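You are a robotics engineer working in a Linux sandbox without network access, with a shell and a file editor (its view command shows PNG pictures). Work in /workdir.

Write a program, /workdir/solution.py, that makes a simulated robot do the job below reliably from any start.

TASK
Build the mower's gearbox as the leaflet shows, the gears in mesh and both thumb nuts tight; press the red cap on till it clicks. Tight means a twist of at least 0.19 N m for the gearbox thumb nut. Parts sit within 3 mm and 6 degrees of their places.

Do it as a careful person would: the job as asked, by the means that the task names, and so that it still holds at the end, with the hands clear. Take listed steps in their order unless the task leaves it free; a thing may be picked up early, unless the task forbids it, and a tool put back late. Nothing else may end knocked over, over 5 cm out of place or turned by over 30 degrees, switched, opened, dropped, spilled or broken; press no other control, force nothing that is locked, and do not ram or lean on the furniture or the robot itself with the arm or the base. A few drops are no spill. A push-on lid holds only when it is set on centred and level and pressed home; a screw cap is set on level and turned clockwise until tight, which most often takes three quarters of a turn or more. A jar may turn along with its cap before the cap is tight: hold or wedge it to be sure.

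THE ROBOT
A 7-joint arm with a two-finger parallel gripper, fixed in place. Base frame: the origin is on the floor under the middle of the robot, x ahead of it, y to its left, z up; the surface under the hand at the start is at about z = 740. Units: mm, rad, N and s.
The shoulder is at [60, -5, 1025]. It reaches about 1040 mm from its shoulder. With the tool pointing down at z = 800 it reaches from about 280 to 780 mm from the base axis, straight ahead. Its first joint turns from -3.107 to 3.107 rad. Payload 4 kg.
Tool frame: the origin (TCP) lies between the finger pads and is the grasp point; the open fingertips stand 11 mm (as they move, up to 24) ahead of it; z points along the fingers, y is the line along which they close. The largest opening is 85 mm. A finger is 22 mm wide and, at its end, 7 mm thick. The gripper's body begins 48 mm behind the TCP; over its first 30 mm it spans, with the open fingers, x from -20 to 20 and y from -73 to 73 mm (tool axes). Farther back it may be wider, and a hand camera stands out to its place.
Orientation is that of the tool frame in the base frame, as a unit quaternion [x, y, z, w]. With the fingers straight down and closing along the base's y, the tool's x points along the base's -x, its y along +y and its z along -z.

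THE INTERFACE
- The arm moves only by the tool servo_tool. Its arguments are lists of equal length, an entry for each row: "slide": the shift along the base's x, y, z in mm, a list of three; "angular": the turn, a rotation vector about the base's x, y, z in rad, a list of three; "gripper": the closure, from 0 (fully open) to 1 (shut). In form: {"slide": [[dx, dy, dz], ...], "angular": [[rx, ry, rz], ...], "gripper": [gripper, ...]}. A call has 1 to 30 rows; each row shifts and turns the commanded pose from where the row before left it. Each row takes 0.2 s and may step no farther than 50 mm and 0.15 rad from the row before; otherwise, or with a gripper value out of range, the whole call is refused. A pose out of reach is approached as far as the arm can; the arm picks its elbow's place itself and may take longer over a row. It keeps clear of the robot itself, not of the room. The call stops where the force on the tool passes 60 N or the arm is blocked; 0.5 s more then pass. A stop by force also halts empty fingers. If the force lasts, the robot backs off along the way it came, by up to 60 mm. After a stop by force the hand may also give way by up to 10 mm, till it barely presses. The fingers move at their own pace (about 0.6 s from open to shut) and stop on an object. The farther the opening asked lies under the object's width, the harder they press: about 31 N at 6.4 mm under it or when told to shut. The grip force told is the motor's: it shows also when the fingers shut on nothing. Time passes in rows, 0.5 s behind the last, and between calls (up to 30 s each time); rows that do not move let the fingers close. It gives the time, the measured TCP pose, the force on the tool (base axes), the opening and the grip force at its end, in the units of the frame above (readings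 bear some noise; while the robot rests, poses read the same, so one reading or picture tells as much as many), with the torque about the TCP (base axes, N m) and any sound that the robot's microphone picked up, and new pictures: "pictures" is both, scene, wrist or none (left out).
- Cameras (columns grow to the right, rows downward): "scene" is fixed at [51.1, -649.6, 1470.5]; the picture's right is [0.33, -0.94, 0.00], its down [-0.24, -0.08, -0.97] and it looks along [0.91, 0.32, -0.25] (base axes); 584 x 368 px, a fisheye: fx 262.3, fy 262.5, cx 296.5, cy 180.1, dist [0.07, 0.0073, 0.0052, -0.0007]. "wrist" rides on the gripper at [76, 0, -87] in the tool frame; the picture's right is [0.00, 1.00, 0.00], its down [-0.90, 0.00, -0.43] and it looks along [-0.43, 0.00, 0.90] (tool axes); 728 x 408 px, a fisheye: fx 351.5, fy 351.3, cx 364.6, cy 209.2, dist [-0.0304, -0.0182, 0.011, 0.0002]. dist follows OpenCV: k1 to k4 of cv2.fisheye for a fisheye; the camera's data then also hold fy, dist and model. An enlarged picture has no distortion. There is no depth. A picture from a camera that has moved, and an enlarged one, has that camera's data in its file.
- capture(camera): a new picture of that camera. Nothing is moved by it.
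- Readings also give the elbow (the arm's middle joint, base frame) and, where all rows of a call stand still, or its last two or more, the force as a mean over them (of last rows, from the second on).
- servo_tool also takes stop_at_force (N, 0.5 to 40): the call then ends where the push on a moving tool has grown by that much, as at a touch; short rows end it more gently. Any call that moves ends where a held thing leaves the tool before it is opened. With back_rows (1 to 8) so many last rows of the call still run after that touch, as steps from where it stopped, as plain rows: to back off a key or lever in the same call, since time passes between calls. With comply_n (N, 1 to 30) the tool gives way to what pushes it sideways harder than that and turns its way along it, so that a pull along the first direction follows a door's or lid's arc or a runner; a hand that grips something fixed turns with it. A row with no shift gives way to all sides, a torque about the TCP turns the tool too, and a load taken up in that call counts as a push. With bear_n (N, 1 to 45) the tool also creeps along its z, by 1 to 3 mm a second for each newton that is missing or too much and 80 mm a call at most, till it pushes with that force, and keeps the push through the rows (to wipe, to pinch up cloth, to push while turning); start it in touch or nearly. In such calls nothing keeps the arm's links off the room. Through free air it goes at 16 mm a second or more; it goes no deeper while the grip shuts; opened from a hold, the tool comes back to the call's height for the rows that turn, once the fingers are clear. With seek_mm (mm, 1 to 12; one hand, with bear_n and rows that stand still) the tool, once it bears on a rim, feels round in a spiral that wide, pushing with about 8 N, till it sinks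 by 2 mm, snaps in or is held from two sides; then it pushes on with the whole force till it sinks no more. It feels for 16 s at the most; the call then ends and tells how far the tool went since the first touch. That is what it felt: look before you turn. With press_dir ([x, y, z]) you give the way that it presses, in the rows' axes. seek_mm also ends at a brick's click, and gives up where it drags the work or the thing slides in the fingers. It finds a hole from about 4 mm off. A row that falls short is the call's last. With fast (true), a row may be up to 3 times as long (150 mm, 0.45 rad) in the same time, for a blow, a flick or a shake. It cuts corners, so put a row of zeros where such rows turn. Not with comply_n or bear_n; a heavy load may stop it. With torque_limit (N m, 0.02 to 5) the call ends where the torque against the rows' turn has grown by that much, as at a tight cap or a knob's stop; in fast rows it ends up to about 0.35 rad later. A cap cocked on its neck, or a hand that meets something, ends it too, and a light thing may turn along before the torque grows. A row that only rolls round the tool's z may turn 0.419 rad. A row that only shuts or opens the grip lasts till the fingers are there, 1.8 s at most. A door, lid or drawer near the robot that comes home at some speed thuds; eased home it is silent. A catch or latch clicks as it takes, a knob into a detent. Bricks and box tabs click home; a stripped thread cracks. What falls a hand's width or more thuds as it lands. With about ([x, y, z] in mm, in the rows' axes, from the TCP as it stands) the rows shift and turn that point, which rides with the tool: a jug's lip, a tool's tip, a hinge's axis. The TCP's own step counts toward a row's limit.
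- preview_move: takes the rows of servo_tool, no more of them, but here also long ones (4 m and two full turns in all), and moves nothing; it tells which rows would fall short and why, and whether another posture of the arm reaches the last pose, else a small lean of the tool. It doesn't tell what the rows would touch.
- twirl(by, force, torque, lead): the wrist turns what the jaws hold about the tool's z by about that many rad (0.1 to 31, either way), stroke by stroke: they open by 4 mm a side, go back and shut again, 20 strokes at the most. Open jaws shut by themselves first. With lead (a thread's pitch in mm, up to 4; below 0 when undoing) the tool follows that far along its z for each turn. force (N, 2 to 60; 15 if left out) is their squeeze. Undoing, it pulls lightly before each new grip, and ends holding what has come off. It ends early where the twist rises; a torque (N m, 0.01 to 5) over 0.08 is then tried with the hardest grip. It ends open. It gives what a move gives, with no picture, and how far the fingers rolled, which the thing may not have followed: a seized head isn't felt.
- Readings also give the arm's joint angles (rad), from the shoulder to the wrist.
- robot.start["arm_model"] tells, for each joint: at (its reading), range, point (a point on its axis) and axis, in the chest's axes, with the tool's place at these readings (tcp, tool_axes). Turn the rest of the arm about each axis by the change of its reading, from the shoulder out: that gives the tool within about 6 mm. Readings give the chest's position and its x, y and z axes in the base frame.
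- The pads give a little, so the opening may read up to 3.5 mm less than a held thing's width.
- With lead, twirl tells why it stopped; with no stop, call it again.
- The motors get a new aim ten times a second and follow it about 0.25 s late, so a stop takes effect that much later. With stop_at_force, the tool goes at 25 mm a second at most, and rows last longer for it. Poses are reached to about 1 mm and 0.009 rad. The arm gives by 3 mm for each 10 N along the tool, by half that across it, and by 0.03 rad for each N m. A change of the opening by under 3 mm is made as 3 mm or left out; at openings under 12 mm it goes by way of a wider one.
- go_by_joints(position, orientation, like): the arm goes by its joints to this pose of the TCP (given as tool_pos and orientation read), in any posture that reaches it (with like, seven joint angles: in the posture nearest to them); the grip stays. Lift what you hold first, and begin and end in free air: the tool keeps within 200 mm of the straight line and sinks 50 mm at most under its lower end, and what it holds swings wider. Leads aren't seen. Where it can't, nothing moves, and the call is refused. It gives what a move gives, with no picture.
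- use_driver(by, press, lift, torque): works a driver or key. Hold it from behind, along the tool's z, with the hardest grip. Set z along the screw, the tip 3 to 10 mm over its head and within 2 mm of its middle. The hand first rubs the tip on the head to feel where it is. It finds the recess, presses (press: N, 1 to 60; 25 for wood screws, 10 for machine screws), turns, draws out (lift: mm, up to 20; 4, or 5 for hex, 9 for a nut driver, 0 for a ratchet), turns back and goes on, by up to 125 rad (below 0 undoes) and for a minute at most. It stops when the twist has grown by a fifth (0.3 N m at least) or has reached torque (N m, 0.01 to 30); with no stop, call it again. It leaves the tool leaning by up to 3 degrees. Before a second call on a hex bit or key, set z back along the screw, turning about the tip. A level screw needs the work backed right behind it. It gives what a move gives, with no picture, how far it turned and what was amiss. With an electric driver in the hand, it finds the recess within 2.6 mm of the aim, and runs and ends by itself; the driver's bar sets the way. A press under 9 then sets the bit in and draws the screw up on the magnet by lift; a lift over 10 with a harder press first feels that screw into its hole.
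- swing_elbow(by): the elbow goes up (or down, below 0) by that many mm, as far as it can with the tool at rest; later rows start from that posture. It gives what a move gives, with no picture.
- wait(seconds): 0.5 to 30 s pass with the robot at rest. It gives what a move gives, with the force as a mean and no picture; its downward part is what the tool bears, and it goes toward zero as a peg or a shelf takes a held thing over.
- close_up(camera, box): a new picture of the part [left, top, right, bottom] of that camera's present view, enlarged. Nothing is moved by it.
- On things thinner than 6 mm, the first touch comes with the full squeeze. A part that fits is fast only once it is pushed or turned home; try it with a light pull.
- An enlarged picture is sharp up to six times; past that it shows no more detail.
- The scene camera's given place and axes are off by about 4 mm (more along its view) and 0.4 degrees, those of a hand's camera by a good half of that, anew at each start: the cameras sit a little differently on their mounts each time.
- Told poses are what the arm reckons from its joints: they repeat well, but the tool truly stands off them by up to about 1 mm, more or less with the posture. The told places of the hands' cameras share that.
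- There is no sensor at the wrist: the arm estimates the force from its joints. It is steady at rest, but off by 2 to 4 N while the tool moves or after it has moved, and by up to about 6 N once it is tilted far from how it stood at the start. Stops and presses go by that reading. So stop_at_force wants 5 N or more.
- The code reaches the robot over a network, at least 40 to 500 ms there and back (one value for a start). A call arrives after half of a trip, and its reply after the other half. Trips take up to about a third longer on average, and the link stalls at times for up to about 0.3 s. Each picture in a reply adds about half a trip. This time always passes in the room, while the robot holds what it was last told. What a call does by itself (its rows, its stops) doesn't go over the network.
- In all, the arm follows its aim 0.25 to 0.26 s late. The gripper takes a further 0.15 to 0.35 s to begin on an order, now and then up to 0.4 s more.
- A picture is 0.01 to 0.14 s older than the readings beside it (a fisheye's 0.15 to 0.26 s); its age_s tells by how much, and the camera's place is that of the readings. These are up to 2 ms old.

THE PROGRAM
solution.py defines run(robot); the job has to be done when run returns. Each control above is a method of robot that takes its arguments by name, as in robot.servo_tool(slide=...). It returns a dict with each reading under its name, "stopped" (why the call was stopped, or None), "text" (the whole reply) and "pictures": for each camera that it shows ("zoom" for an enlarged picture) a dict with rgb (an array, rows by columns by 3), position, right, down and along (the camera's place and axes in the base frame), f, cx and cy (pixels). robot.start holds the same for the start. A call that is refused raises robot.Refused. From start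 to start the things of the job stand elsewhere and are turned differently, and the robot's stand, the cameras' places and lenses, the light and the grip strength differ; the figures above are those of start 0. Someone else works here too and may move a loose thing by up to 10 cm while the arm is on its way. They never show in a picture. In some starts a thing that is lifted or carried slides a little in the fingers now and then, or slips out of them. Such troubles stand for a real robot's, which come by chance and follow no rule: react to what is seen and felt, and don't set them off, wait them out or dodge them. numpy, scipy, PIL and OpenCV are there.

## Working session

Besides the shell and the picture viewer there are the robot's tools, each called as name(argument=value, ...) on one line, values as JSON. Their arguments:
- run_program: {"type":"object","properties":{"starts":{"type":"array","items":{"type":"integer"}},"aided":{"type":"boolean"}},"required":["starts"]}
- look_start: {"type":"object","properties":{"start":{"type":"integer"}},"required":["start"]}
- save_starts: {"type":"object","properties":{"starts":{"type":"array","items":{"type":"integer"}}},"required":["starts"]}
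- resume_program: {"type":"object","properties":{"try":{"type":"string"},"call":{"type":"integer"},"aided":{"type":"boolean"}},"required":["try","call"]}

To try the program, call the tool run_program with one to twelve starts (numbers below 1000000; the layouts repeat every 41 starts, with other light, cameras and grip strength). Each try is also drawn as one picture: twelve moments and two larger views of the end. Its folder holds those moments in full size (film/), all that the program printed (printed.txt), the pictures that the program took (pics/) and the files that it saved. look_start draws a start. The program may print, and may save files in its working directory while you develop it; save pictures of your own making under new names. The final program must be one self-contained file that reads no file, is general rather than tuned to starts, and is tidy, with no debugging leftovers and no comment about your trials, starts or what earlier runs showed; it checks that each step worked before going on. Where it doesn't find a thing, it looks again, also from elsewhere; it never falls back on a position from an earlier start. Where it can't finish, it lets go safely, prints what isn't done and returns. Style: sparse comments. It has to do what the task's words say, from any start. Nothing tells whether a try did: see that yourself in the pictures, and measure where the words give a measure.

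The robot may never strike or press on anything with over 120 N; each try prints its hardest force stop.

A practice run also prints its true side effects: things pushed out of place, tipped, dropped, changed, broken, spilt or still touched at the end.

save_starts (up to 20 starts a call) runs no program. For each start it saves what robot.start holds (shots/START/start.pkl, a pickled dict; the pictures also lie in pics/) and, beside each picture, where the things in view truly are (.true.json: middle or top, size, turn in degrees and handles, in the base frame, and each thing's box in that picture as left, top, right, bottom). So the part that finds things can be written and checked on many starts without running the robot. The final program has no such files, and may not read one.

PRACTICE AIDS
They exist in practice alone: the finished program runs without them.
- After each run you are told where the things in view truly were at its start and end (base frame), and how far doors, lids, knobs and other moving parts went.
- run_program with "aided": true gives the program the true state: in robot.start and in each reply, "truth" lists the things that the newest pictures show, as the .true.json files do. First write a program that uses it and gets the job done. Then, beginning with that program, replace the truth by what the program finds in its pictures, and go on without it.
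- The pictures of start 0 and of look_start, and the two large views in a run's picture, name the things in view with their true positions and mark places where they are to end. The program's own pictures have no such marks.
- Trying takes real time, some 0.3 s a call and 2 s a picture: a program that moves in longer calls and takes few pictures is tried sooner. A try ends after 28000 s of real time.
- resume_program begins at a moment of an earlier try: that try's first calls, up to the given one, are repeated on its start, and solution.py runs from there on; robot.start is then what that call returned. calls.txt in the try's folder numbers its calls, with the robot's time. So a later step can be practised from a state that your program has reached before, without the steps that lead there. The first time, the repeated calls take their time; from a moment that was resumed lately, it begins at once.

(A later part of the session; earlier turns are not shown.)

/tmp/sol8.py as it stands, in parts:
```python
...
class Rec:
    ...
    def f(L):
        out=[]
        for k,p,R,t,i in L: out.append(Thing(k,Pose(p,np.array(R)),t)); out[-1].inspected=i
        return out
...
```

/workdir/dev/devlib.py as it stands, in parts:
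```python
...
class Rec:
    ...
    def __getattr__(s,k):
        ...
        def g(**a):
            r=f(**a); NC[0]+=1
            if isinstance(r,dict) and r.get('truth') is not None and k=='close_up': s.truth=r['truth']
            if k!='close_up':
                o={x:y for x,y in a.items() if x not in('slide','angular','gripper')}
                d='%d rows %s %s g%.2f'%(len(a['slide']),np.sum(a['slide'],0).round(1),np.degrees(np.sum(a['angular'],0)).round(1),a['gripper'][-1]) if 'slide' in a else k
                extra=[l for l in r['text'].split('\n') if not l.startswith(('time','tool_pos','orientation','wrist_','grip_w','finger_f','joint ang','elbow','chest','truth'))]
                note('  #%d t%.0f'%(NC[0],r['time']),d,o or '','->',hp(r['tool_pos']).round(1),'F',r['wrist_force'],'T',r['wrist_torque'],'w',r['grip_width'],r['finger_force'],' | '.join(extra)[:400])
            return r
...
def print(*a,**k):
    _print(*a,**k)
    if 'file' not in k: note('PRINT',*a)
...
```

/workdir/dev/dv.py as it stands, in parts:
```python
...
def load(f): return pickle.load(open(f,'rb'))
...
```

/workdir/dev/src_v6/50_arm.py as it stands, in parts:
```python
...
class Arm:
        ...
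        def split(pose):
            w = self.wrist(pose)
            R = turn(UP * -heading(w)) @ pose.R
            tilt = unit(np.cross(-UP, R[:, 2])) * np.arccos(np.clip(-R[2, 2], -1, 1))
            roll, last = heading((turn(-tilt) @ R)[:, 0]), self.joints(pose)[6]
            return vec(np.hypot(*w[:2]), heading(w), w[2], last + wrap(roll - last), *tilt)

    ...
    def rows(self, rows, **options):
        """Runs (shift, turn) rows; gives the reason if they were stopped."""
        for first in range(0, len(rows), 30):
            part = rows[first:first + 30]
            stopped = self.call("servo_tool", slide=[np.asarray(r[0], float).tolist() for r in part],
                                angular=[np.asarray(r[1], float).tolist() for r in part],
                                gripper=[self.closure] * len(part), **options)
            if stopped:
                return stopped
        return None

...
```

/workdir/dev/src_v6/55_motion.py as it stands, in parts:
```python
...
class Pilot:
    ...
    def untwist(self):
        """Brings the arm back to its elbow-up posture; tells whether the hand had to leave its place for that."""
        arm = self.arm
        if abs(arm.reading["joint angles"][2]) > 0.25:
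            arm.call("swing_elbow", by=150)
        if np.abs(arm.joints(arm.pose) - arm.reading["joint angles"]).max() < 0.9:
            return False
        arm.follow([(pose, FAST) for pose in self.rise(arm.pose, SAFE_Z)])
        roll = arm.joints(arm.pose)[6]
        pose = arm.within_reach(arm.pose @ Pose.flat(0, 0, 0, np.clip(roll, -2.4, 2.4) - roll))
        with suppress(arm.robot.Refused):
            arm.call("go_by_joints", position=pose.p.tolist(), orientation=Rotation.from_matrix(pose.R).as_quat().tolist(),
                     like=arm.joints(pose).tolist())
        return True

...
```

run_program(starts=[83,84,85,86,87,88], aided=false)

```text
start 83: the program ran to its end; ended at 4885 s after 2255 calls; force stops 0; side effects: gear cap on the floor; picture: runs/064_start83/film.png
truly, at the start (base frame, mm): bronze bushing middle [328.0, 87.0, 751.0], turned 91.0 degrees; plain shaft middle [442.0, -405.0, 788.0], turned -90.0 degrees; dowel pin middle [459.0, -646.0, 754.0], turned 166.0 degrees; bronze bushing middle [723.0, 67.0, 751.0], turned 74.0 degrees; plain shaft middle [442.0, -448.0, 788.0], turned -90.0 degrees; short spacer middle [374.0, 99.0, 744.0], turned -46.0 degrees; double gear middle [466.0, 212.0, 752.0], turned 51.0 degrees; long spacer middle [457.0, 22.0, 751.0], turned -138.0 degrees; long spacer middle [567.0, -106.0, 751.0], turned -140.0 degrees; double gear middle [299.0, 208.0, 752.0], turned -13.0 degrees; short spacer middle [481.0, 73.0, 744.0], turned -146.0 degrees; input shaft middle [313.0, -573.0, 794.0], turned 155.0 degrees; output shaft middle [535.0, -381.0, 780.0], turned 119.0 degrees; bronze gear middle [255.0, -446.0, 749.0], turned -95.0 degrees; gearbox cover middle [300.0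, -170.0, 752.0], turned -90.0 degrees; belt pulley middle [554.0, -466.0, 749.0], turned -147.0 degrees
truly, at the end (base frame, mm): dowel pin middle [531.0, -265.0, 829.0], turned 123.0 degrees; plain shaft middle [470.0, -190.0, 794.0], turned -180.0 degrees; output shaft middle [470.0, -250.0, 796.0], turned 43.0 degrees; gearbox cover middle [470.0, -170.0, 838.0], turned -90.0 degrees; belt pulley middle [471.0, -70.0, 845.0], turned 124.0 degrees; gearbox thumb nut middle [470.0, -23.0, 847.0], turned 69.0 degrees; gearbox thumb nut middle [470.0, -317.0, 847.0], turned 81.0 degrees
Trouble: the bushing slipped out of the fingers.
Trouble: the bushing slipped out of the fingers.
Trouble: the red cap slipped out of the fingers.
Trouble: no red cap was found.
Trouble: no red cap was found.
Trouble: no red cap was found.
Trouble: no red cap was found.
Trouble: no red cap was found.
Trouble: no red cap was found.
Stopped, as a step kept failing. Not fitted: red cap.

start 84: the program ran to its end; ended at 1721 s after 733 calls; force stops 0; side effects: none; picture: runs/064_start84/film.png
truly, at the start (base frame, mm): bronze bushing middle [408.0, 604.0, 751.0], turned -133.0 degrees; plain shaft middle [670.0, 97.0, 788.0], turned -45.0 degrees; dowel pin middle [709.0, -72.0, 754.0], turned 178.0 degrees; bronze bushing middle [170.0, 387.0, 751.0], turned -117.0 degrees; plain shaft middle [700.0, 67.0, 788.0], turned -45.0 degrees; dowel pin middle [688.0, 265.0, 754.0], turned -101.0 degrees; short spacer middle [406.0, 435.0, 744.0], turned 14.0 degrees; double gear middle [257.0, 519.0, 752.0], turned -64.0 degrees; long spacer middle [328.0, 686.0, 751.0], turned 18.0 degrees; long spacer middle [451.0, 499.0, 751.0], turned -48.0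 degrees; double gear middle [68.0, 450.0, 752.0], turned 151.0 degrees; short spacer middle [320.0, 415.0, 744.0], turned -3.0 degrees; input shaft middle [757.0, -151.0, 794.0], turned -159.0 degrees; output shaft middle [731.0, 239.0, 780.0], turned 35.0 degrees; bronze gear middle [588.0, -24.0, 749.0], turned 149.0 degrees; gearbox cover middle [403.0, 155.0, 752.0], turned -40.0 degrees
truly, at the end (base frame, mm): plain shaft middle [495.0, 311.0, 794.0], turned -90.0 degrees; dowel pin middle [633.0, 259.0, 829.0], turned 88.0 degrees; plain shaft middle [537.0, 269.0, 794.0], turned -90.0 degrees; dowel pin middle [438.0, 282.0, 829.0], turned -146.0 degrees; output shaft middle [580.0, 227.0, 796.0], turned -5.0 degrees; gearbox cover middle [523.0, 283.0, 838.0], turned -45.0 degrees; belt pulley middle [453.0, 354.0, 845.0], turned -130.0 degrees; gearbox thumb nut middle [419.0, 387.0, 847.0], turned 100.0 degrees; gearbox thumb nut middle [627.0, 179.0, 847.0], turned 113.0 degrees; red shaft cap middle [453.0, 354.0, 862.0], turned -170.0 degrees; gearbox leaflet middle [722.0, 473.0, 873.0], turned -46.0 degrees
The gearbox is built.

start 85: the program ran to its end; ended at 1904 s after 831 calls; force stops 0; side effects: none; picture: runs/064_start85/film.png
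truly, at the start (base frame, mm): bronze bushing middle [265.0, 641.0, 751.0], turned 79.0 degrees; plain shaft middle [634.0, 274.0, 788.0], turned -45.0 degrees; dowel pin middle [555.0, 265.0, 754.0], turned 32.0 degrees; bronze bushing middle [419.0, 679.0, 751.0], turned -179.0 degrees; plain shaft middle [665.0, 244.0, 788.0], turned -45.0 degrees; dowel pin middle [595.0, 91.0, 754.0], turned -22.0 degrees; short spacer middle [259.0, 541.0, 744.0], turned -99.0 degrees; double gear middle [398.0, 822.0, 752.0], turned 163.0 degrees; long spacer middle [99.0, 626.0, 751.0], turned 122.0 degrees; long spacer middle [191.0, 582.0, 751.0], turned 41.0 degrees; double gear middle [38.0, 718.0, 752.0], turned 168.0 degrees; short spacer middle [463.0, 729.0, 744.0], turned -23.0 degrees; input shaft middle [694.0, 324.0, 794.0], turned 116.0 degrees; output shaft middle [708.0, 41.0, 780.0], turned 152.0 degrees; bronze gear middle [503.0, 167.0, 749.0], turned -33.0 degrees; gearbox cover middle [355.0, 351.0, 752.0], turned -44.0 degrees
truly, at the end (base frame, mm): plain shaft middle [459.0, 488.0, 794.0], turned -89.0 degrees; dowel pin middle [598.0, 436.0, 829.0], turned -42.0 degrees; plain shaft middle [502.0, 446.0, 794.0], turned -89.0 degrees; dowel pin middle [402.0, 459.0, 829.0], turned -67.0 degrees; output shaft middle [545.0, 403.0, 796.0], turned 118.0 degrees; gearbox cover middle [487.0, 460.0, 838.0], turned -45.0 degrees; belt pulley middle [417.0, 530.0, 845.0], turned -85.0 degrees; gearbox thumb nut middle [384.0, 564.0, 847.0], turned 105.0 degrees; gearbox thumb nut middle [592.0, 356.0, 847.0], turned 72.0 degrees; red shaft cap middle [417.0, 530.0, 862.0], turned 5.0 degrees; gearbox leaflet middle [760.0, 563.0, 873.0], turned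 -52.0 degrees
Trouble: the dowel pin slipped out of the fingers.
Trouble: the short spacer slipped out of the fingers.
Trouble: the thumb nut slipped out of the fingers.
The gearbox is built.

start 86: the program ran to its end; ended at 1724 s after 703 calls; force stops 0; side effects: none; picture: runs/064_start86/film.png
truly, at the start (base frame, mm): bronze bushing middle [609.0, 139.0, 751.0], turned -2.0 degrees; plain shaft middle [492.0, -255.0, 788.0], turned -90.0 degrees; dowel pin middle [636.0, -340.0, 754.0], turned -161.0 degrees; bronze bushing middle [383.0, 423.0, 751.0], turned -116.0 degrees; plain shaft middle [492.0, -298.0, 788.0], turned -90.0 degrees; dowel pin middle [417.0, -205.0, 754.0], turned 87.0 degrees; short spacer middle [688.0, 199.0, 744.0], turned -136.0 degrees; double gear middle [491.0, 365.0, 752.0], turned -93.0 degrees; long spacer middle [603.0, 395.0, 751.0], turned -47.0 degrees; long spacer middle [426.0, 480.0, 751.0], turned -39.0 degrees; double gear middle [354.0, 322.0, 752.0], turned 70.0 degrees; short spacer middle [492.0, 214.0, 744.0], turned 133.0 degrees; input shaft middle [407.0, -520.0, 794.0], turned -57.0 degrees; output shaft middle [607.0, -290.0, 780.0], turned 72.0 degrees; bronze gear middle [352.0, -280.0, 749.0], turned -96.0 degrees; gearbox cover middle [350.0, -20.0, 752.0], turned -90.0 degrees
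truly, at the end (base frame, mm): plain shaft middle [520.0, 20.0, 794.0], turned 133.0 degrees; dowel pin middle [581.0, -115.0, 829.0], turned 34.0 degrees; plain shaft middle [520.0, -40.0, 794.0], turned 180.0 degrees; dowel pin middle [459.0, 40.0, 829.0], turned -3.0 degrees; output shaft middle [520.0, -101.0, 796.0], turned -7.0 degrees; gearbox cover middle [520.0, -20.0, 838.0], turned -90.0 degrees; belt pulley middle [520.0, 80.0, 845.0], turned -145.0 degrees; gearbox thumb nut middle [520.0, 127.0, 847.0], turned 53.0 degrees; gearbox thumb nut middle [520.0, -167.0, 847.0], turned -111.0 degrees; red shaft cap middle [520.0, 79.0, 862.0], turned 129.0 degrees; gearbox leaflet middle [771.0, -76.0, 873.0], turned -93.0 degrees
The gearbox is built.

start 87: the program ran to its end; ended at 2228 s after 892 calls; force stops 0; side effects: none; picture: runs/064_start87/film.png
truly, at the start (base frame, mm): bronze bushing middle [323.0, 29.0, 751.0], turned -67.0 degrees; plain shaft middle [489.0, -403.0, 788.0], turned -95.0 degrees; dowel pin middle [565.0, -451.0, 754.0], turned 173.0 degrees; bronze bushing middle [742.0, 83.0, 751.0], turned 3.0 degrees; plain shaft middle [485.0, -446.0, 788.0], turned -95.0 degrees; dowel pin middle [516.0, -650.0, 754.0], turned -81.0 degrees; short spacer middle [505.0, 57.0, 744.0], turned -39.0 degrees; double gear middle [538.0, 246.0, 752.0], turned 60.0 degrees; long spacer middle [448.0, 40.0, 751.0], turned -67.0 degrees; long spacer middle [619.0, -177.0, 751.0], turned -24.0 degrees; double gear middle [393.0, 255.0, 752.0], turned 88.0 degrees; short spacer middle [645.0, 151.0, 744.0], turned 12.0 degrees; input shaft middle [674.0, -499.0, 794.0], turned 157.0 degrees; output shaft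 middle [454.0, -314.0, 788.0], turned -86.0 degrees; bronze gear middle [327.0, -501.0, 749.0], turned 117.0 degrees; gearbox cover middle [356.0, -183.0, 752.0], turned -90.0 degrees
truly, at the end (base frame, mm): plain shaft middle [520.0, -130.0, 794.0], turned 146.0 degrees; dowel pin middle [459.0, -110.0, 829.0], turned 83.0 degrees; plain shaft middle [520.0, -190.0, 794.0], turned 173.0 degrees; dowel pin middle [581.0, -265.0, 829.0], turned -111.0 degrees; output shaft middle [520.0, -250.0, 796.0], turned 15.0 degrees; gearbox cover middle [520.0, -170.0, 838.0], turned -90.0 degrees; belt pulley middle [520.0, -70.0, 845.0], turned 118.0 degrees; gearbox thumb nut middle [520.0, -317.0, 847.0], turned -99.0 degrees; gearbox thumb nut middle [520.0, -23.0, 847.0], turned -108.0 degrees; red shaft cap middle [520.0, -70.0, 862.0], turned 10.0 degrees; gearbox leaflet middle [786.0, -219.0, 873.0], turned -89.0 degrees
Trouble: the input shaft slipped out of the fingers.
Trouble: the double gear is no longer where it was.
The gearbox is built.

start 88: the program ran to its end; ended at 2046 s after 839 calls; force stops 0; side effects: none; picture: runs/064_start88/film.png
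truly, at the start (base frame, mm): bronze bushing middle [331.0, 139.0, 751.0], turned 170.0 degrees; plain shaft middle [508.0, -293.0, 788.0], turned -92.0 degrees; dowel pin middle [459.0, -98.0, 762.0], turned -31.0 degrees; bronze bushing middle [383.0, 181.0, 751.0], turned 16.0 degrees; plain shaft middle [507.0, -336.0, 788.0], turned -92.0 degrees; double gear middle [484.0, 201.0, 752.0], turned 91.0 degrees; long spacer middle [273.0, 143.0, 751.0], turned -2.0 degrees; long spacer middle [628.0, 325.0, 751.0], turned 150.0 degrees; double gear middle [345.0, 341.0, 752.0], turned 21.0 degrees; short spacer middle [319.0, 240.0, 744.0], turned 30.0 degrees; input shaft middle [390.0, -424.0, 794.0], turned -103.0 degrees; output shaft middle [568.0, -334.0, 780.0], turned 158.0 degrees; bronze gear middle [321.0, -323.0, 749.0], turned -90.0 degrees; gearbox cover middle [363.0, -96.0, 752.0], turned -89.0 degrees; belt pulley middle [642.0, -377.0, 749.0], turned -103.0 degrees; gearbox thumb nut middle [648.0, 257.0, 752.0], turned -152.0 degrees
truly, at the end (base frame, mm): plain shaft middle [520.0, -30.0, 794.0], turned 133.0 degrees; dowel pin middle [581.0, -165.0, 829.0], turned -22.0 degrees; plain shaft middle [520.0, -90.0, 794.0], turned 177.0 degrees; dowel pin middle [459.0, -10.0, 829.0], turned 142.0 degrees; output shaft middle [520.0, -151.0, 796.0], turned 82.0 degrees; gearbox cover middle [520.0, -70.0, 838.0], turned -90.0 degrees; belt pulley middle [520.0, 30.0, 845.0], turned 168.0 degrees; gearbox thumb nut middle [520.0, -217.0, 847.0], turned -115.0 degrees; gearbox thumb nut middle [520.0, 77.0, 847.0], turned 59.0 degrees; red shaft cap middle [520.0, 30.0, 862.0], turned 147.0 degrees; gearbox leaflet middle [807.0, -29.0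, 873.0], turned -85.0 degrees
The gearbox is built.
```

```bash
cd /workdir && grep -n twirl runs/064_start83/calls.txt | tail -2; awk '$1>=1 {print}' runs/064_start83/calls.txt | awk -v a=$(grep twirl runs/064_start83/calls.txt | tail -1 | cut -d' ' -f1) '$1>a && $1<a+95' | sed 's/ s / /; s/servo_tool/s/; s/close_up/CU/; s/swing_elbow/e/' | tr '\n' ';'; echo; python - <<'EOF'
import glob,json,numpy as np
fs=sorted(glob.glob('runs/064_start83/pics/*_zoom.json'),key=lambda f:int(f.split('/')[-1].split('_')[0]))
print(len(fs)); print(json.load(open(fs[0])))
EOF
```

```text
746:746 1817.5 s twirl
747:747 1829.1 s twirl
748 1831.6 s;749 1832.7 wait;750 1832.9 CU;751 1834.2 e;752 1836.7 s;753 1838.6 s;754 1840.0 s;755 1840.2 CU;756 1843.8 s;757 1845.8 s;758 1846.0 CU;759 1848.1 s;760 1849.6 s;761 1849.9 CU;762 1856.4 s;763 1858.1 s;764 1859.6 s;765 1859.7 CU;766 1860.8 s;767 1863.5 s;768 1864.6 wait;769 1864.8 CU;770 1867.4 s;771 1869.1 s;772 1875.4 s;773 1876.4 e;774 1878.2 s;775 1878.4 CU;776 1879.9 s;777 1882.0 s;778 1882.9 s;779 1884.5 s;780 1886.9 s;781 1888.5 s;782 1891.2 s;783 1892.3 wait;784 1892.5 CU;785 1894.2 e;786 1899.3 s;787 1901.0 s;788 1903.0 s;789 1903.2 CU;790 1907.5 s;791 1908.8 e;792 1910.6 s;793 1912.7 s;794 1912.8 CU;795 1913.9 s;796 1916.5 s;797 1917.7 wait;798 1917.9 CU;799 1919.0 s;800 1920.7 s;801 1922.5 s;802 1929.2 s;803 1931.8 s;804 1933.0 e;805 1934.9 s;806 1937.3 s;807 1938.3 e;808 1941.4 s;809 1943.7 s;810 1945.2 s;811 1945.3 CU;812 1948.4 s;813 1949.9 s;814 1950.0 CU;815 1955.0 s;816 1956.0 e;817 1957.5 s;818 1957.6 CU;819 1958.8 e;820 1963.4 s;821 1964.9 s;822 1965.0 CU;823 1968.8 s;824 1969.7 e;825 1971.2 s;826 1971.4 CU;827 1972.6 e;828 1974.1 s;829 1975.0 e;830 1976.5 s;831 1976.7 CU;832 1977.8 e;833 1980.8 s;834 1983.1 s;835 1983.2 CU;836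 1985.3 s;837 1986.8 s;838 1986.9 CU;839 2001.7 s;840 2002.7 e;841 2004.2 s;
530
{'position': [619.1, -0.5, 1256.9], 'right': [-0.0015, -1.0, -0.0007], 'down': [-0.9813, 0.0014, 0.1927], 'along': [-0.1927, 0.001, -0.9813], 'f': 496.3, 'cx': 362.9, 'cy': 408.7, 'age_s': 0.199}
```

View /workdir/runs/064_start83/film.png

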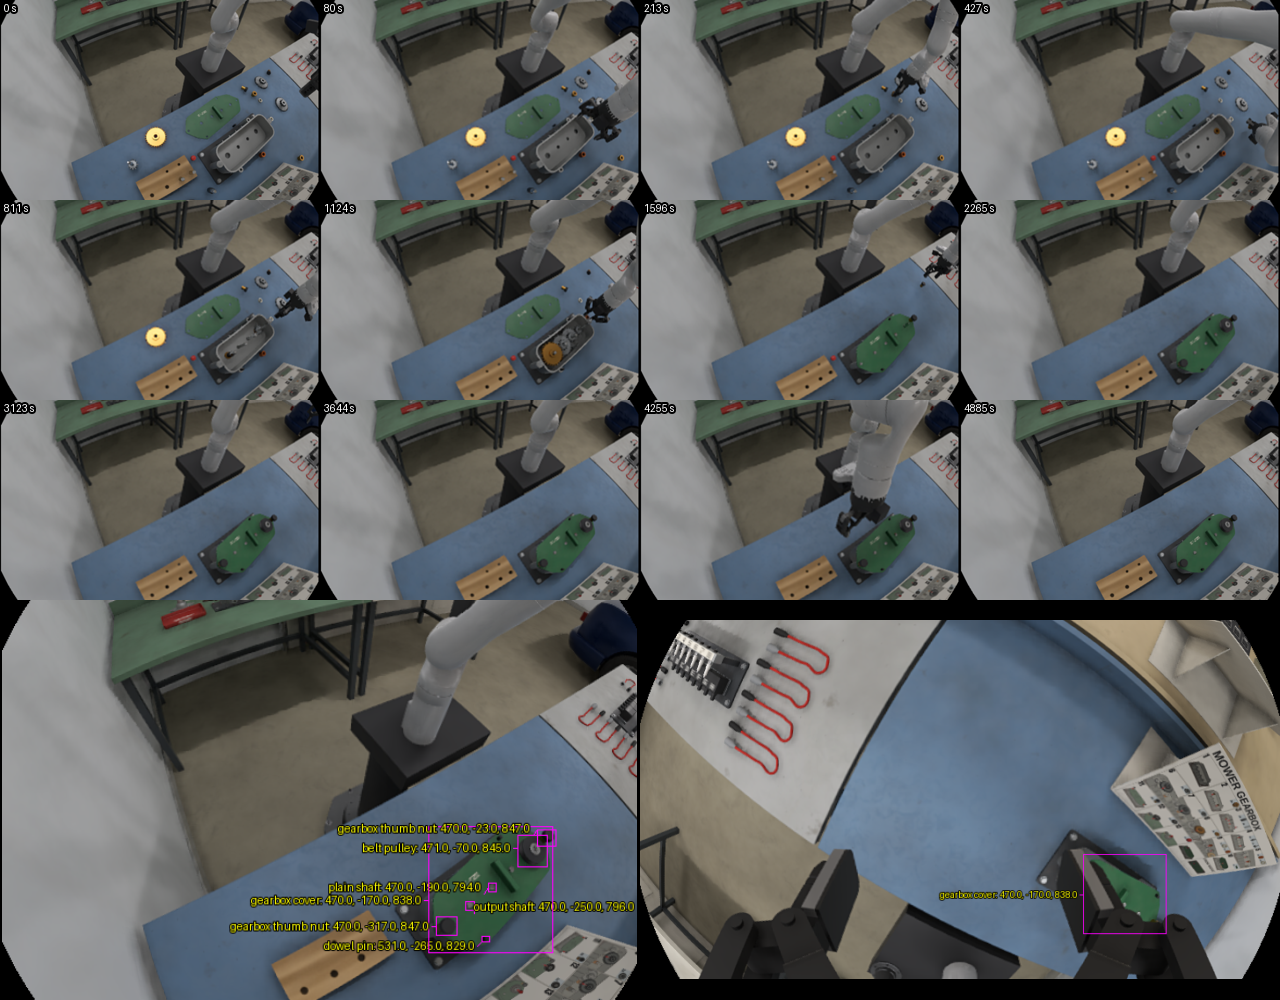

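run_program(starts=[89,90,91,92,93,94], aided=false)

```text
start 89: the program ran to its end; ended at 1906 s after 791 calls; force stops 0; side effects: none; picture: runs/065_start89/film.png
truly, at the start (base frame, mm): bronze bushing middle [579.0, 591.0, 751.0], turned -38.0 degrees; plain shaft middle [691.0, 99.0, 788.0], turned -43.0 degrees; bronze bushing middle [250.0, 397.0, 751.0], turned -140.0 degrees; plain shaft middle [722.0, 70.0, 788.0], turned -43.0 degrees; dowel pin middle [312.0, 117.0, 754.0], turned -147.0 degrees; short spacer middle [340.0, 483.0, 744.0], turned 99.0 degrees; double gear middle [148.0, 592.0, 752.0], turned -148.0 degrees; long spacer middle [37.0, 404.0, 751.0], turned -69.0 degrees; long spacer middle [541.0, 471.0, 751.0], turned 143.0 degrees; double gear middle [103.0, 451.0, 752.0], turned -45.0 degrees; short spacer middle [176.0, 344.0, 744.0], turned 96.0 degrees; input shaft middle [662.0, 198.0, 802.0], turned -177.0 degrees; output shaft middle [643.0, 333.0, 780.0], turned -57.0 degrees; bronze gear middle [551.0, -12.0, 749.0], turned -168.0 degrees; gearbox cover middle [363.0, 211.0, 752.0], turned -41.0 degrees; belt pulley middle [810.0, 140.0, 749.0], turned -42.0 degrees
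truly, at the end (base frame, mm): plain shaft middle [495.0, 311.0, 794.0], turned -87.0 degrees; dowel pin middle [438.0, 282.0, 829.0], turned -56.0 degrees; plain shaft middle [538.0, 269.0, 794.0], turned -87.0 degrees; dowel pin middle [633.0, 259.0, 829.0], turned 141.0 degrees; output shaft middle [580.0, 226.0, 796.0], turned -86.0 degrees; gearbox cover middle [523.0, 283.0, 838.0], turned -45.0 degrees; belt pulley middle [452.0, 353.0, 845.0], turned -86.0 degrees; gearbox thumb nut middle [419.0, 387.0, 847.0], turned -69.0 degrees; gearbox thumb nut middle [627.0, 179.0, 847.0], turned -63.0 degrees; red shaft cap middle [453.0, 353.0, 862.0], turned 96.0 degrees; gearbox leaflet middle [795.0, 402.0, 873.0], turned -44.0 degrees
The gearbox is built.

start 90: the program ran to its end; ended at 1791 s after 740 calls; force stops 0; side effects: none; picture: runs/065_start90/film.png
truly, at the start (base frame, mm): bronze bushing middle [610.0, 73.0, 751.0], turned 43.0 degrees; plain shaft middle [512.0, -352.0, 788.0], turned -87.0 degrees; bronze bushing middle [666.0, 381.0, 751.0], turned 71.0 degrees; plain shaft middle [514.0, -395.0, 788.0], turned -87.0 degrees; dowel pin middle [345.0, -384.0, 754.0], turned 0.0 degrees; short spacer middle [687.0, 229.0, 744.0], turned -165.0 degrees; double gear middle [411.0, 265.0, 752.0], turned -86.0 degrees; long spacer middle [283.0, 141.0, 751.0], turned -167.0 degrees; long spacer middle [316.0, 435.0, 751.0], turned -96.0 degrees; double gear middle [287.0, 291.0, 752.0], turned 75.0 degrees; short spacer middle [634.0, 162.0, 744.0], turned 138.0 degrees; input shaft middle [596.0, -403.0, 794.0], turned -144.0 degrees; output shaft middle [382.0, -459.0, 780.0], turned -47.0 degrees; bronze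 gear middle [335.0, -287.0, 749.0], turned 98.0 degrees; gearbox cover middle [341.0, -53.0, 752.0], turned 87.0 degrees; belt pulley middle [507.0, -274.0, 749.0], turned -85.0 degrees
truly, at the end (base frame, mm): plain shaft middle [520.0, -30.0, 794.0], turned 139.0 degrees; dowel pin middle [459.0, -10.0, 829.0], turned -63.0 degrees; plain shaft middle [520.0, -90.0, 794.0], turned -175.0 degrees; dowel pin middle [581.0, -165.0, 829.0], turned -90.0 degrees; output shaft middle [520.0, -150.0, 796.0], turned -123.0 degrees; gearbox cover middle [520.0, -70.0, 838.0], turned -90.0 degrees; belt pulley middle [520.0, 30.0, 845.0], turned -118.0 degrees; gearbox thumb nut middle [520.0, 77.0, 847.0], turned 61.0 degrees; gearbox thumb nut middle [520.0, -217.0, 847.0], turned -107.0 degrees; red shaft cap middle [520.0, 30.0, 862.0], turned -114.0 degrees; gearbox leaflet middle [799.0, -65.0, 873.0], turned -83.0 degrees
Trouble: the fingers did not close on the bushing as they should.
The gearbox is built.

start 91: the program ran to its end; ended at 1709 s after 689 calls; force stops 0; side effects: none; picture: runs/065_start91/film.png
truly, at the start (base frame, mm): bronze bushing middle [177.0, 654.0, 751.0], turned 134.0 degrees; plain shaft middle [685.0, 127.0, 788.0], turned -48.0 degrees; dowel pin middle [423.0, 12.0, 754.0], turned 19.0 degrees; bronze bushing middle [37.0, 425.0, 751.0], turned 21.0 degrees; plain shaft middle [714.0, 95.0, 788.0], turned -48.0 degrees; dowel pin middle [803.0, -115.0, 754.0], turned 104.0 degrees; short spacer middle [256.0, 482.0, 744.0], turned 176.0 degrees; double gear middle [174.0, 360.0, 752.0], turned -55.0 degrees; long spacer middle [535.0, 424.0, 751.0], turned 66.0 degrees; long spacer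 middle [512.0, 475.0, 751.0], turned -22.0 degrees; double gear middle [76.0, 503.0, 752.0], turned -48.0 degrees; short spacer middle [340.0, 432.0, 744.0], turned -153.0 degrees; input shaft middle [666.0, -134.0, 794.0], turned 110.0 degrees; output shaft middle [885.0, 140.0, 780.0], turned -19.0 degrees; bronze gear middle [529.0, -4.0, 749.0], turned 42.0 degrees; gearbox cover middle [393.0, 192.0, 752.0], turned -42.0 degrees
truly, at the end (base frame, mm): plain shaft middle [460.0, 347.0, 794.0], turned -93.0 degrees; plain shaft middle [502.0, 304.0, 794.0], turned -92.0 degrees; dowel pin middle [598.0, 294.0, 829.0], turned 74.0 degrees; output shaft middle [545.0, 261.0, 796.0], turned -82.0 degrees; gearbox cover middle [489.0, 318.0, 838.0], turned -45.0 degrees; belt pulley middle [417.0, 389.0, 845.0], turned -175.0 degrees; gearbox thumb nut middle [384.0, 422.0, 847.0], turned 112.0 degrees; gearbox thumb nut middle [592.0, 214.0, 847.0], turned -65.0 degrees; red shaft cap middle [418.0, 389.0, 862.0], turned 162.0 degrees; gearbox leaflet middle [746.0, 461.0, 873.0], turned -45.0 degrees
The gearbox is built.

start 92: the program ran to its end; ended at 2269 s after 926 calls; force stops 0; side effects: none; picture: runs/065_start92/film.png
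truly, at the start (base frame, mm): bronze bushing middle [651.0, 76.0, 751.0], turned 1.0 degrees; plain shaft middle [499.0, -373.0, 788.0], turned -96.0 degrees; bronze bushing middle [621.0, 202.0, 751.0], turned 51.0 degrees; plain shaft middle [494.0, -416.0, 788.0], turned -96.0 degrees; dowel pin middle [312.0, -461.0, 754.0], turned 61.0 degrees; short spacer middle [353.0, 80.0, 744.0], turned 90.0 degrees; double gear middle [469.0, 298.0, 752.0], turned -17.0 degrees; long spacer middle [614.0, -181.0, 751.0], turned 135.0 degrees; long spacer middle [594.0, 70.0, 751.0], turned 79.0 degrees; double gear middle [343.0, 296.0, 752.0], turned 178.0 degrees; short spacer middle [612.0, -10.0, 744.0], turned -74.0 degrees; input shaft middle [460.0, -656.0, 755.0], turned 163.0 degrees; output shaft middle [569.0, -352.0, 780.0], turned -68.0 degrees; bronze gear middle [323.0, -389.0, 749.0], turned 90.0 degrees; gearbox cover middle [349.0, -126.0, 752.0], turned -93.0 degrees; belt pulley middle [643.0, -339.0, 749.0], turned -119.0 degrees
truly, at the end (base frame, mm): plain shaft middle [520.0, -80.0, 794.0], turned 146.0 degrees; dowel pin middle [459.0, -60.0, 829.0], turned -167.0 degrees; plain shaft middle [520.0, -140.0, 794.0], turned 174.0 degrees; dowel pin middle [581.0, -215.0, 829.0], turned -31.0 degrees; output shaft middle [520.0, -200.0, 796.0], turned -140.0 degrees; gearbox cover middle [520.0, -121.0, 838.0], turned -90.0 degrees; belt pulley middle [520.0, -20.0, 845.0], turned 105.0 degrees; gearbox thumb nut middle [520.0, 27.0, 847.0], turned -114.0 degrees; gearbox thumb nut middle [520.0, -267.0, 847.0], turned 84.0 degrees; red shaft cap middle [520.0, -21.0, 862.0], turned -102.0 degrees; gearbox leaflet middle [812.0, -122.0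, 873.0], turned -94.0 degrees
Trouble: the double gear is no longer where it was.
The gearbox is built.

start 93: the program ran to its end; ended at 5238 s after 2121 calls; force stops 0; side effects: none; picture: runs/065_start93/film.png
truly, at the start (base frame, mm): bronze bushing middle [144.0, 591.0, 751.0], turned -169.0 degrees; plain shaft middle [575.0, 227.0, 788.0], turned -41.0 degrees; dowel pin middle [583.0, -53.0, 754.0], turned -55.0 degrees; bronze bushing middle [451.0, 622.0, 751.0], turned -158.0 degrees; plain shaft middle [608.0, 199.0, 788.0], turned -41.0 degrees; short spacer middle [141.0, 493.0, 744.0], turned -113.0 degrees; double gear middle [271.0, 753.0, 752.0], turned -162.0 degrees; long spacer middle [154.0, 441.0, 751.0], turned -144.0 degrees; long spacer middle [190.0, 522.0, 751.0], turned -11.0 degrees; double gear middle [35.0, 575.0, 752.0], turned 132.0 degrees; short spacer middle [306.0, 588.0, 744.0], turned -103.0 degrees; input shaft middle [727.0, 3.0, 794.0], turned -24.0 degrees; output shaft middle [636.0, 264.0, 780.0], turned -113.0 degrees; bronze gear middle [486.0, 128.0, 749.0], turned 40.0 degrees; gearbox cover middle [322.0, 313.0, 752.0], turned 138.0 degrees; belt pulley middle [569.0, 52.0, 749.0], turned 35.0 degrees
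truly, at the end (base frame, mm): 
Trouble: the double gear slipped out of the fingers.
Trouble: the hand did not get through (out of reach).
Trouble: there is no way to take the double gear.
Trouble: there is no way to take the double gear.
Stopped, as a step kept failing. Not fitted: double gear, bronze gear, long spacer, short spacer, cover, thumb nut, thumb nut, pulley, red cap.

start 94: the program ran to its end; ended at 2998 s after 1336 calls; force stops 0; side effects: none; picture: runs/065_start94/film.png
truly, at the start (base frame, mm): bronze bushing middle [529.0, -327.0, 751.0], turned -80.0 degrees; plain shaft middle [173.0, -506.0, 788.0], turned -113.0 degrees; dowel pin middle [203.0, -148.0, 754.0], turned -83.0 degrees; bronze bushing middle [349.0, -514.0, 751.0], turned 117.0 degrees; plain shaft middle [156.0, -545.0, 788.0], turned -113.0 degrees; dowel pin middle [277.0, -356.0, 762.0], turned 62.0 degrees; double gear middle [717.0, -176.0, 752.0], turned 36.0 degrees; long spacer middle [581.0, -55.0, 751.0], turned -100.0 degrees; double gear middle [493.0, -7.0, 752.0], turned 44.0 degrees; input shaft middle [307.0, -689.0, 794.0], turned -23.0 degrees; output shaft middle [68.0, -434.0, 780.0], turned -26.0 degrees; bronze gear middle [-81.0, -712.0, 749.0], turned 166.0 degrees; gearbox cover middle [233.0, -262.0, 752.0], turned -135.0 degrees; belt pulley middle [331.0, -590.0, 749.0], turned 37.0 degrees; gearbox thumb nut middle [364.0, -20.0, 752.0], turned 174.0 degrees; gearbox thumb nut middle [543.0, -110.0, 752.0], turned 82.0 degrees
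truly, at the end (base frame, mm): plain shaft middle [382.0, -354.0, 794.0], turned 97.0 degrees; dowel pin middle [330.0, -492.0, 829.0], turned -170.0 degrees; plain shaft middle [339.0, -396.0, 794.0], turned 110.0 degrees; dowel pin middle [353.0, -296.0, 829.0], turned 137.0 degrees; output shaft middle [297.0, -439.0, 796.0], turned -150.0 degrees; gearbox cover middle [354.0, -382.0, 838.0], turned -135.0 degrees; belt pulley middle [425.0, -311.0, 845.0], turned -102.0 degrees; gearbox thumb nut middle [250.0, -486.0, 847.0], turned 148.0 degrees; gearbox thumb nut middle [458.0, -278.0, 847.0], turned -162.0 degrees; red shaft cap middle [425.0, -311.0, 862.0], turned 45.0 degrees; gearbox leaflet middle [612.0, -521.0, 873.0], turned -134.0 degrees
Trouble: the bushing slipped out of the fingers.
Trouble: the input shaft slipped out of the fingers.
Trouble: the bronze gear slipped out of the fingers.
Trouble: the thumb nut slipped out of the fingers.
Trouble: the thumb nut slipped out of the fingers.
Trouble: the thumb nut slipped out of the fingers.
Trouble: the thumb nut slipped out of the fingers.
The gearbox is built.
```

View /workdir/runs/065_start93/film.png

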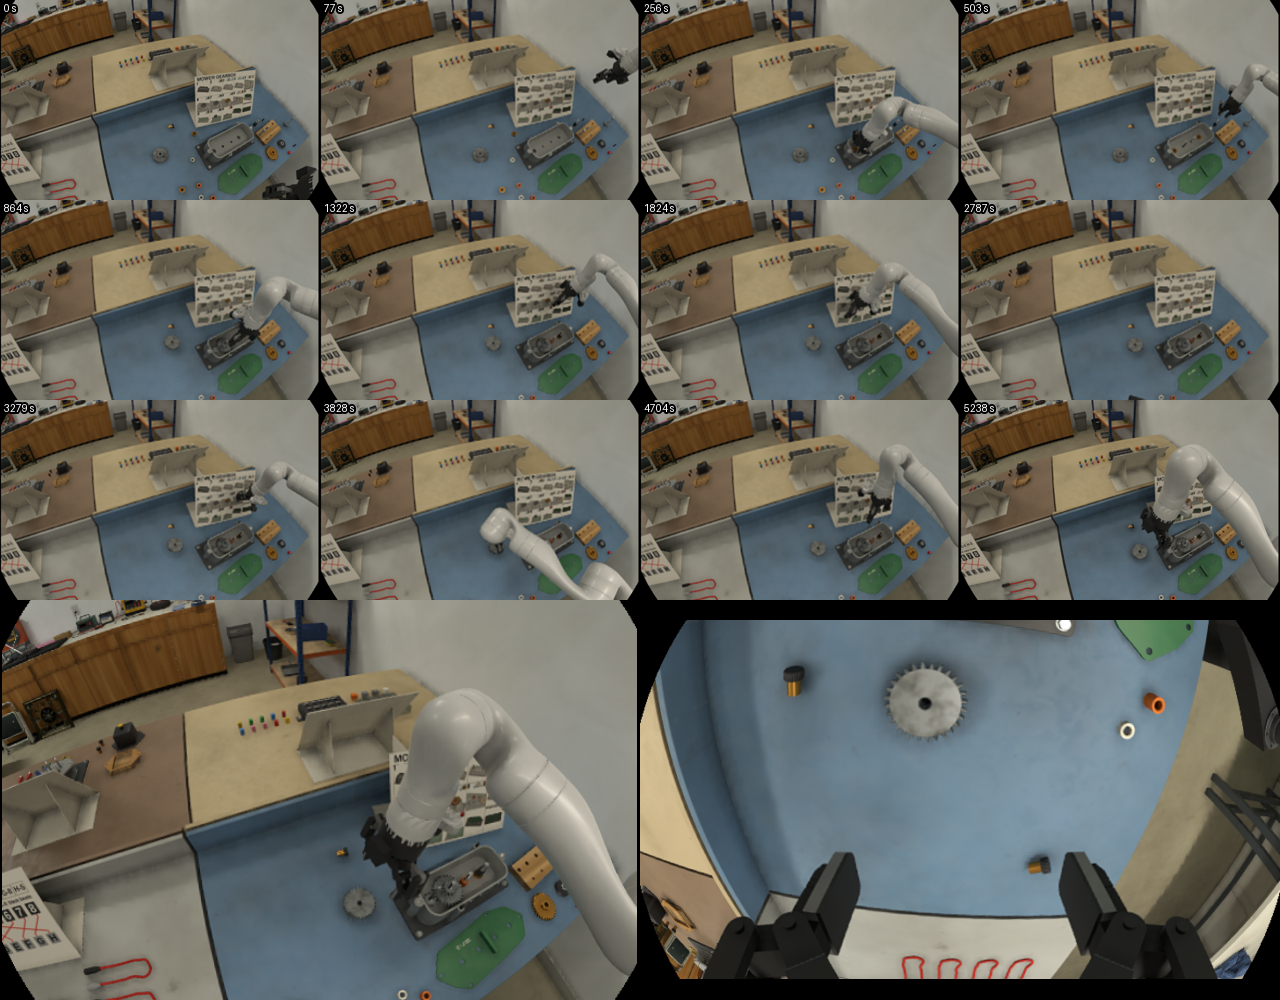

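```bash
cd /workdir && python - <<'EOF'
import glob,json,numpy as np
from PIL import Image, ImageDraw
d='runs/065_start93'
calls=[l.split() for l in open(d+'/calls.txt') if l[0].isdigit()]
cu=[c for c in calls if c[-1]=='close_up']
fs=sorted(glob.glob(d+'/pics/*_zoom.png'),key=lambda f:int(f.split('/')[-1].split('_')[0]))
print(len(cu),len(fs))
gaps=[(c[0],c[1]) for c in cu]
idx=[i for i,c in enumerate(cu) if float(c[1])>850]
print([ (i,cu[i][0],cu[i][1]) for i in idx[::12]])
sel=idx[:96:4]
W=Image.new('RGB',(6*260,4*230))
for k,i in enumerate(sel):
    im=Image.open(fs[i]).convert('RGB'); im.thumbnail((260,230)); ImageDraw.Draw(im).text((3,3),f"{i} #{cu[i][0]} {cu[i][1]}",fill=(255,255,0)); W.paste(im,(k%6*260,k//6*230))
W.save('dev/a.png')
EOF
```

```text
466 466
[(93, '426', '856.8'), (105, '498', '1045.1'), (117, '564', '1206.6'), (129, '605', '1279.5'), (141, '663', '1462.9'), (153, '713', '1582.0'), (165, '762', '1700.0'), (177, '815', '1841.2'), (189, '860', '1998.0'), (201, '941', '2220.9'), (213, '1021', '2436.7'), (225, '1061', '2483.9'), (237, '1112', '2610.7'), (249, '1152', '2774.9'), (261, '1195', '2865.0'), (273, '1251', '3033.5'), (285, '1301', '3141.9'), (297, '1344', '3245.3'), (309, '1403', '3392.4'), (321, '1452', '3540.6'), (333, '1541', '3791.9'), (345, '1615', '3953.9'), (357, '1651', '3998.0'), (369, '1688', '4062.1'), (381, '1743', '4245.8'), (393, '1784', '4353.4'), (405, '1837', '4490.4'), (417, '1892', '4653.1'), (429, '1940', '4760.0'), (441, '1988', '4854.3'), (453, '2039', '5016.4'), (465, '2119', '5230.1')]
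```

View /workdir/dev/a.png

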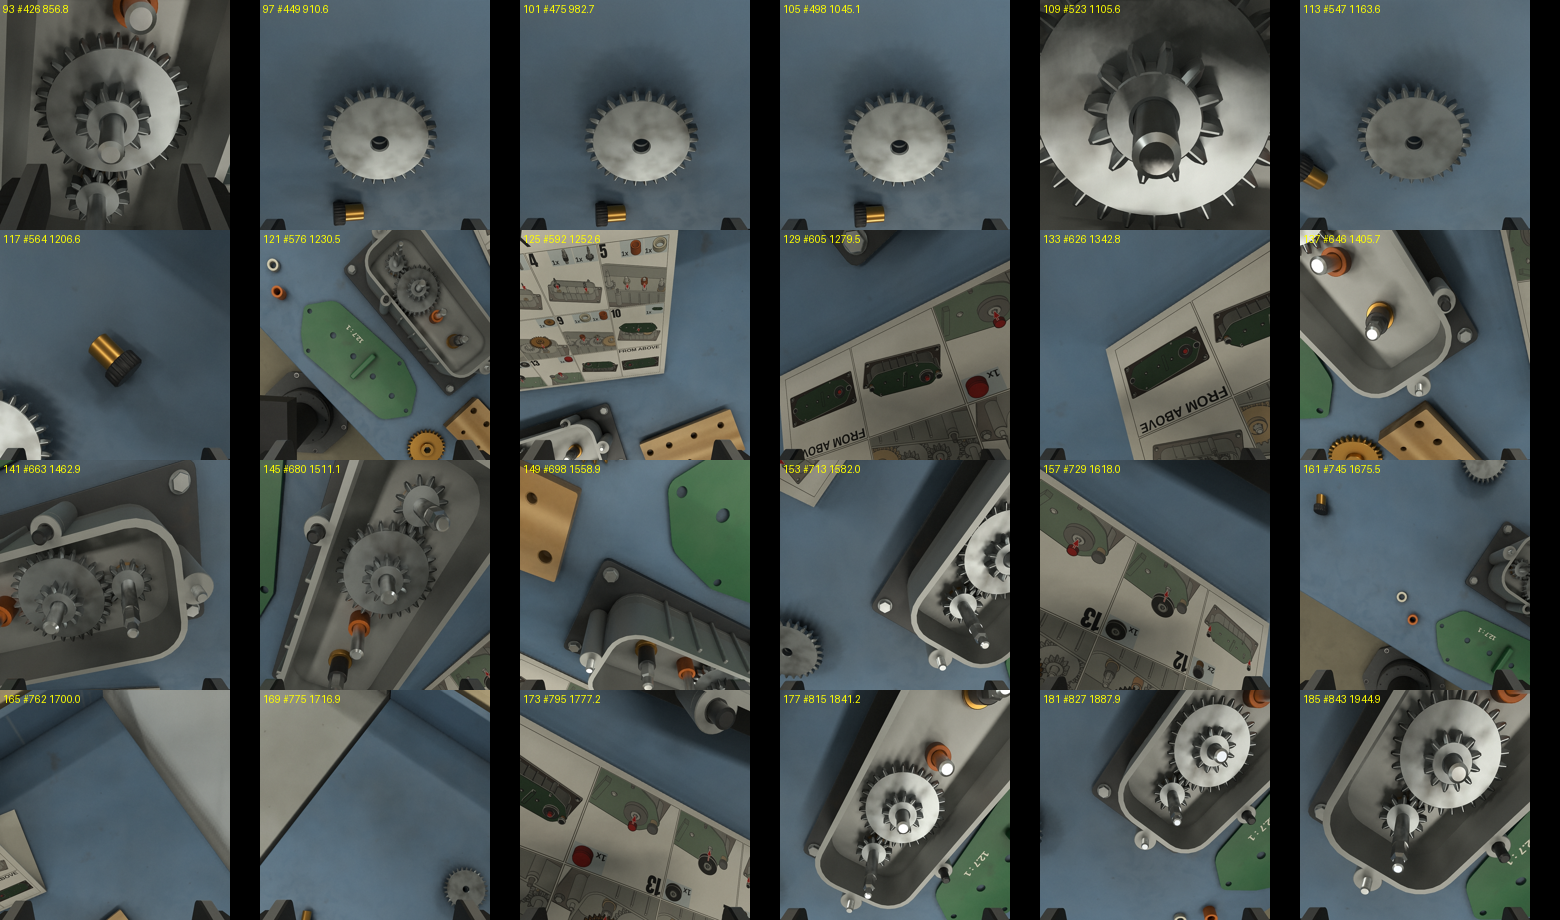

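```bash
cd /workdir && md5sum solution.py dev/final_v3.py runs/065_start94/solution.py runs/057_start71/solution.py && grep -n -E "open\(|pickle|truth|np\.load" solution.py; for d in runs/05[78]_* runs/06[45]_*; do echo "${d##*start}: slips $(grep -c 'slipped out' $d/printed.txt) built $(grep -c 'is built' $d/printed.txt)"; done | tr '\n' ';'
```

```text
6b1afb8023050bdfa792ee2e29390205  solution.py
6b1afb8023050bdfa792ee2e29390205  dev/final_v3.py
6b1afb8023050bdfa792ee2e29390205  runs/065_start94/solution.py
6b1afb8023050bdfa792ee2e29390205  runs/057_start71/solution.py
71: slips 2 built 1;72: slips 2 built 1;73: slips 1 built 1;74: slips 0 built 1;75: slips 0 built 1;76: slips 0 built 1;77: slips 3 built 1;78: slips 0 built 1;79: slips 0 built 1;80: slips 0 built 1;81: slips 1 built 1;82: slips 0 built 1;83: slips 3 built 0;84: slips 0 built 1;85: slips 3 built 1;86: slips 0 built 1;87: slips 1 built 1;88: slips 0 built 1;89: slips 0 built 1;90: slips 0 built 1;91: slips 0 built 1;92: slips 0 built 1;93: slips 1 built 0;94: slips 7 built 1;
```

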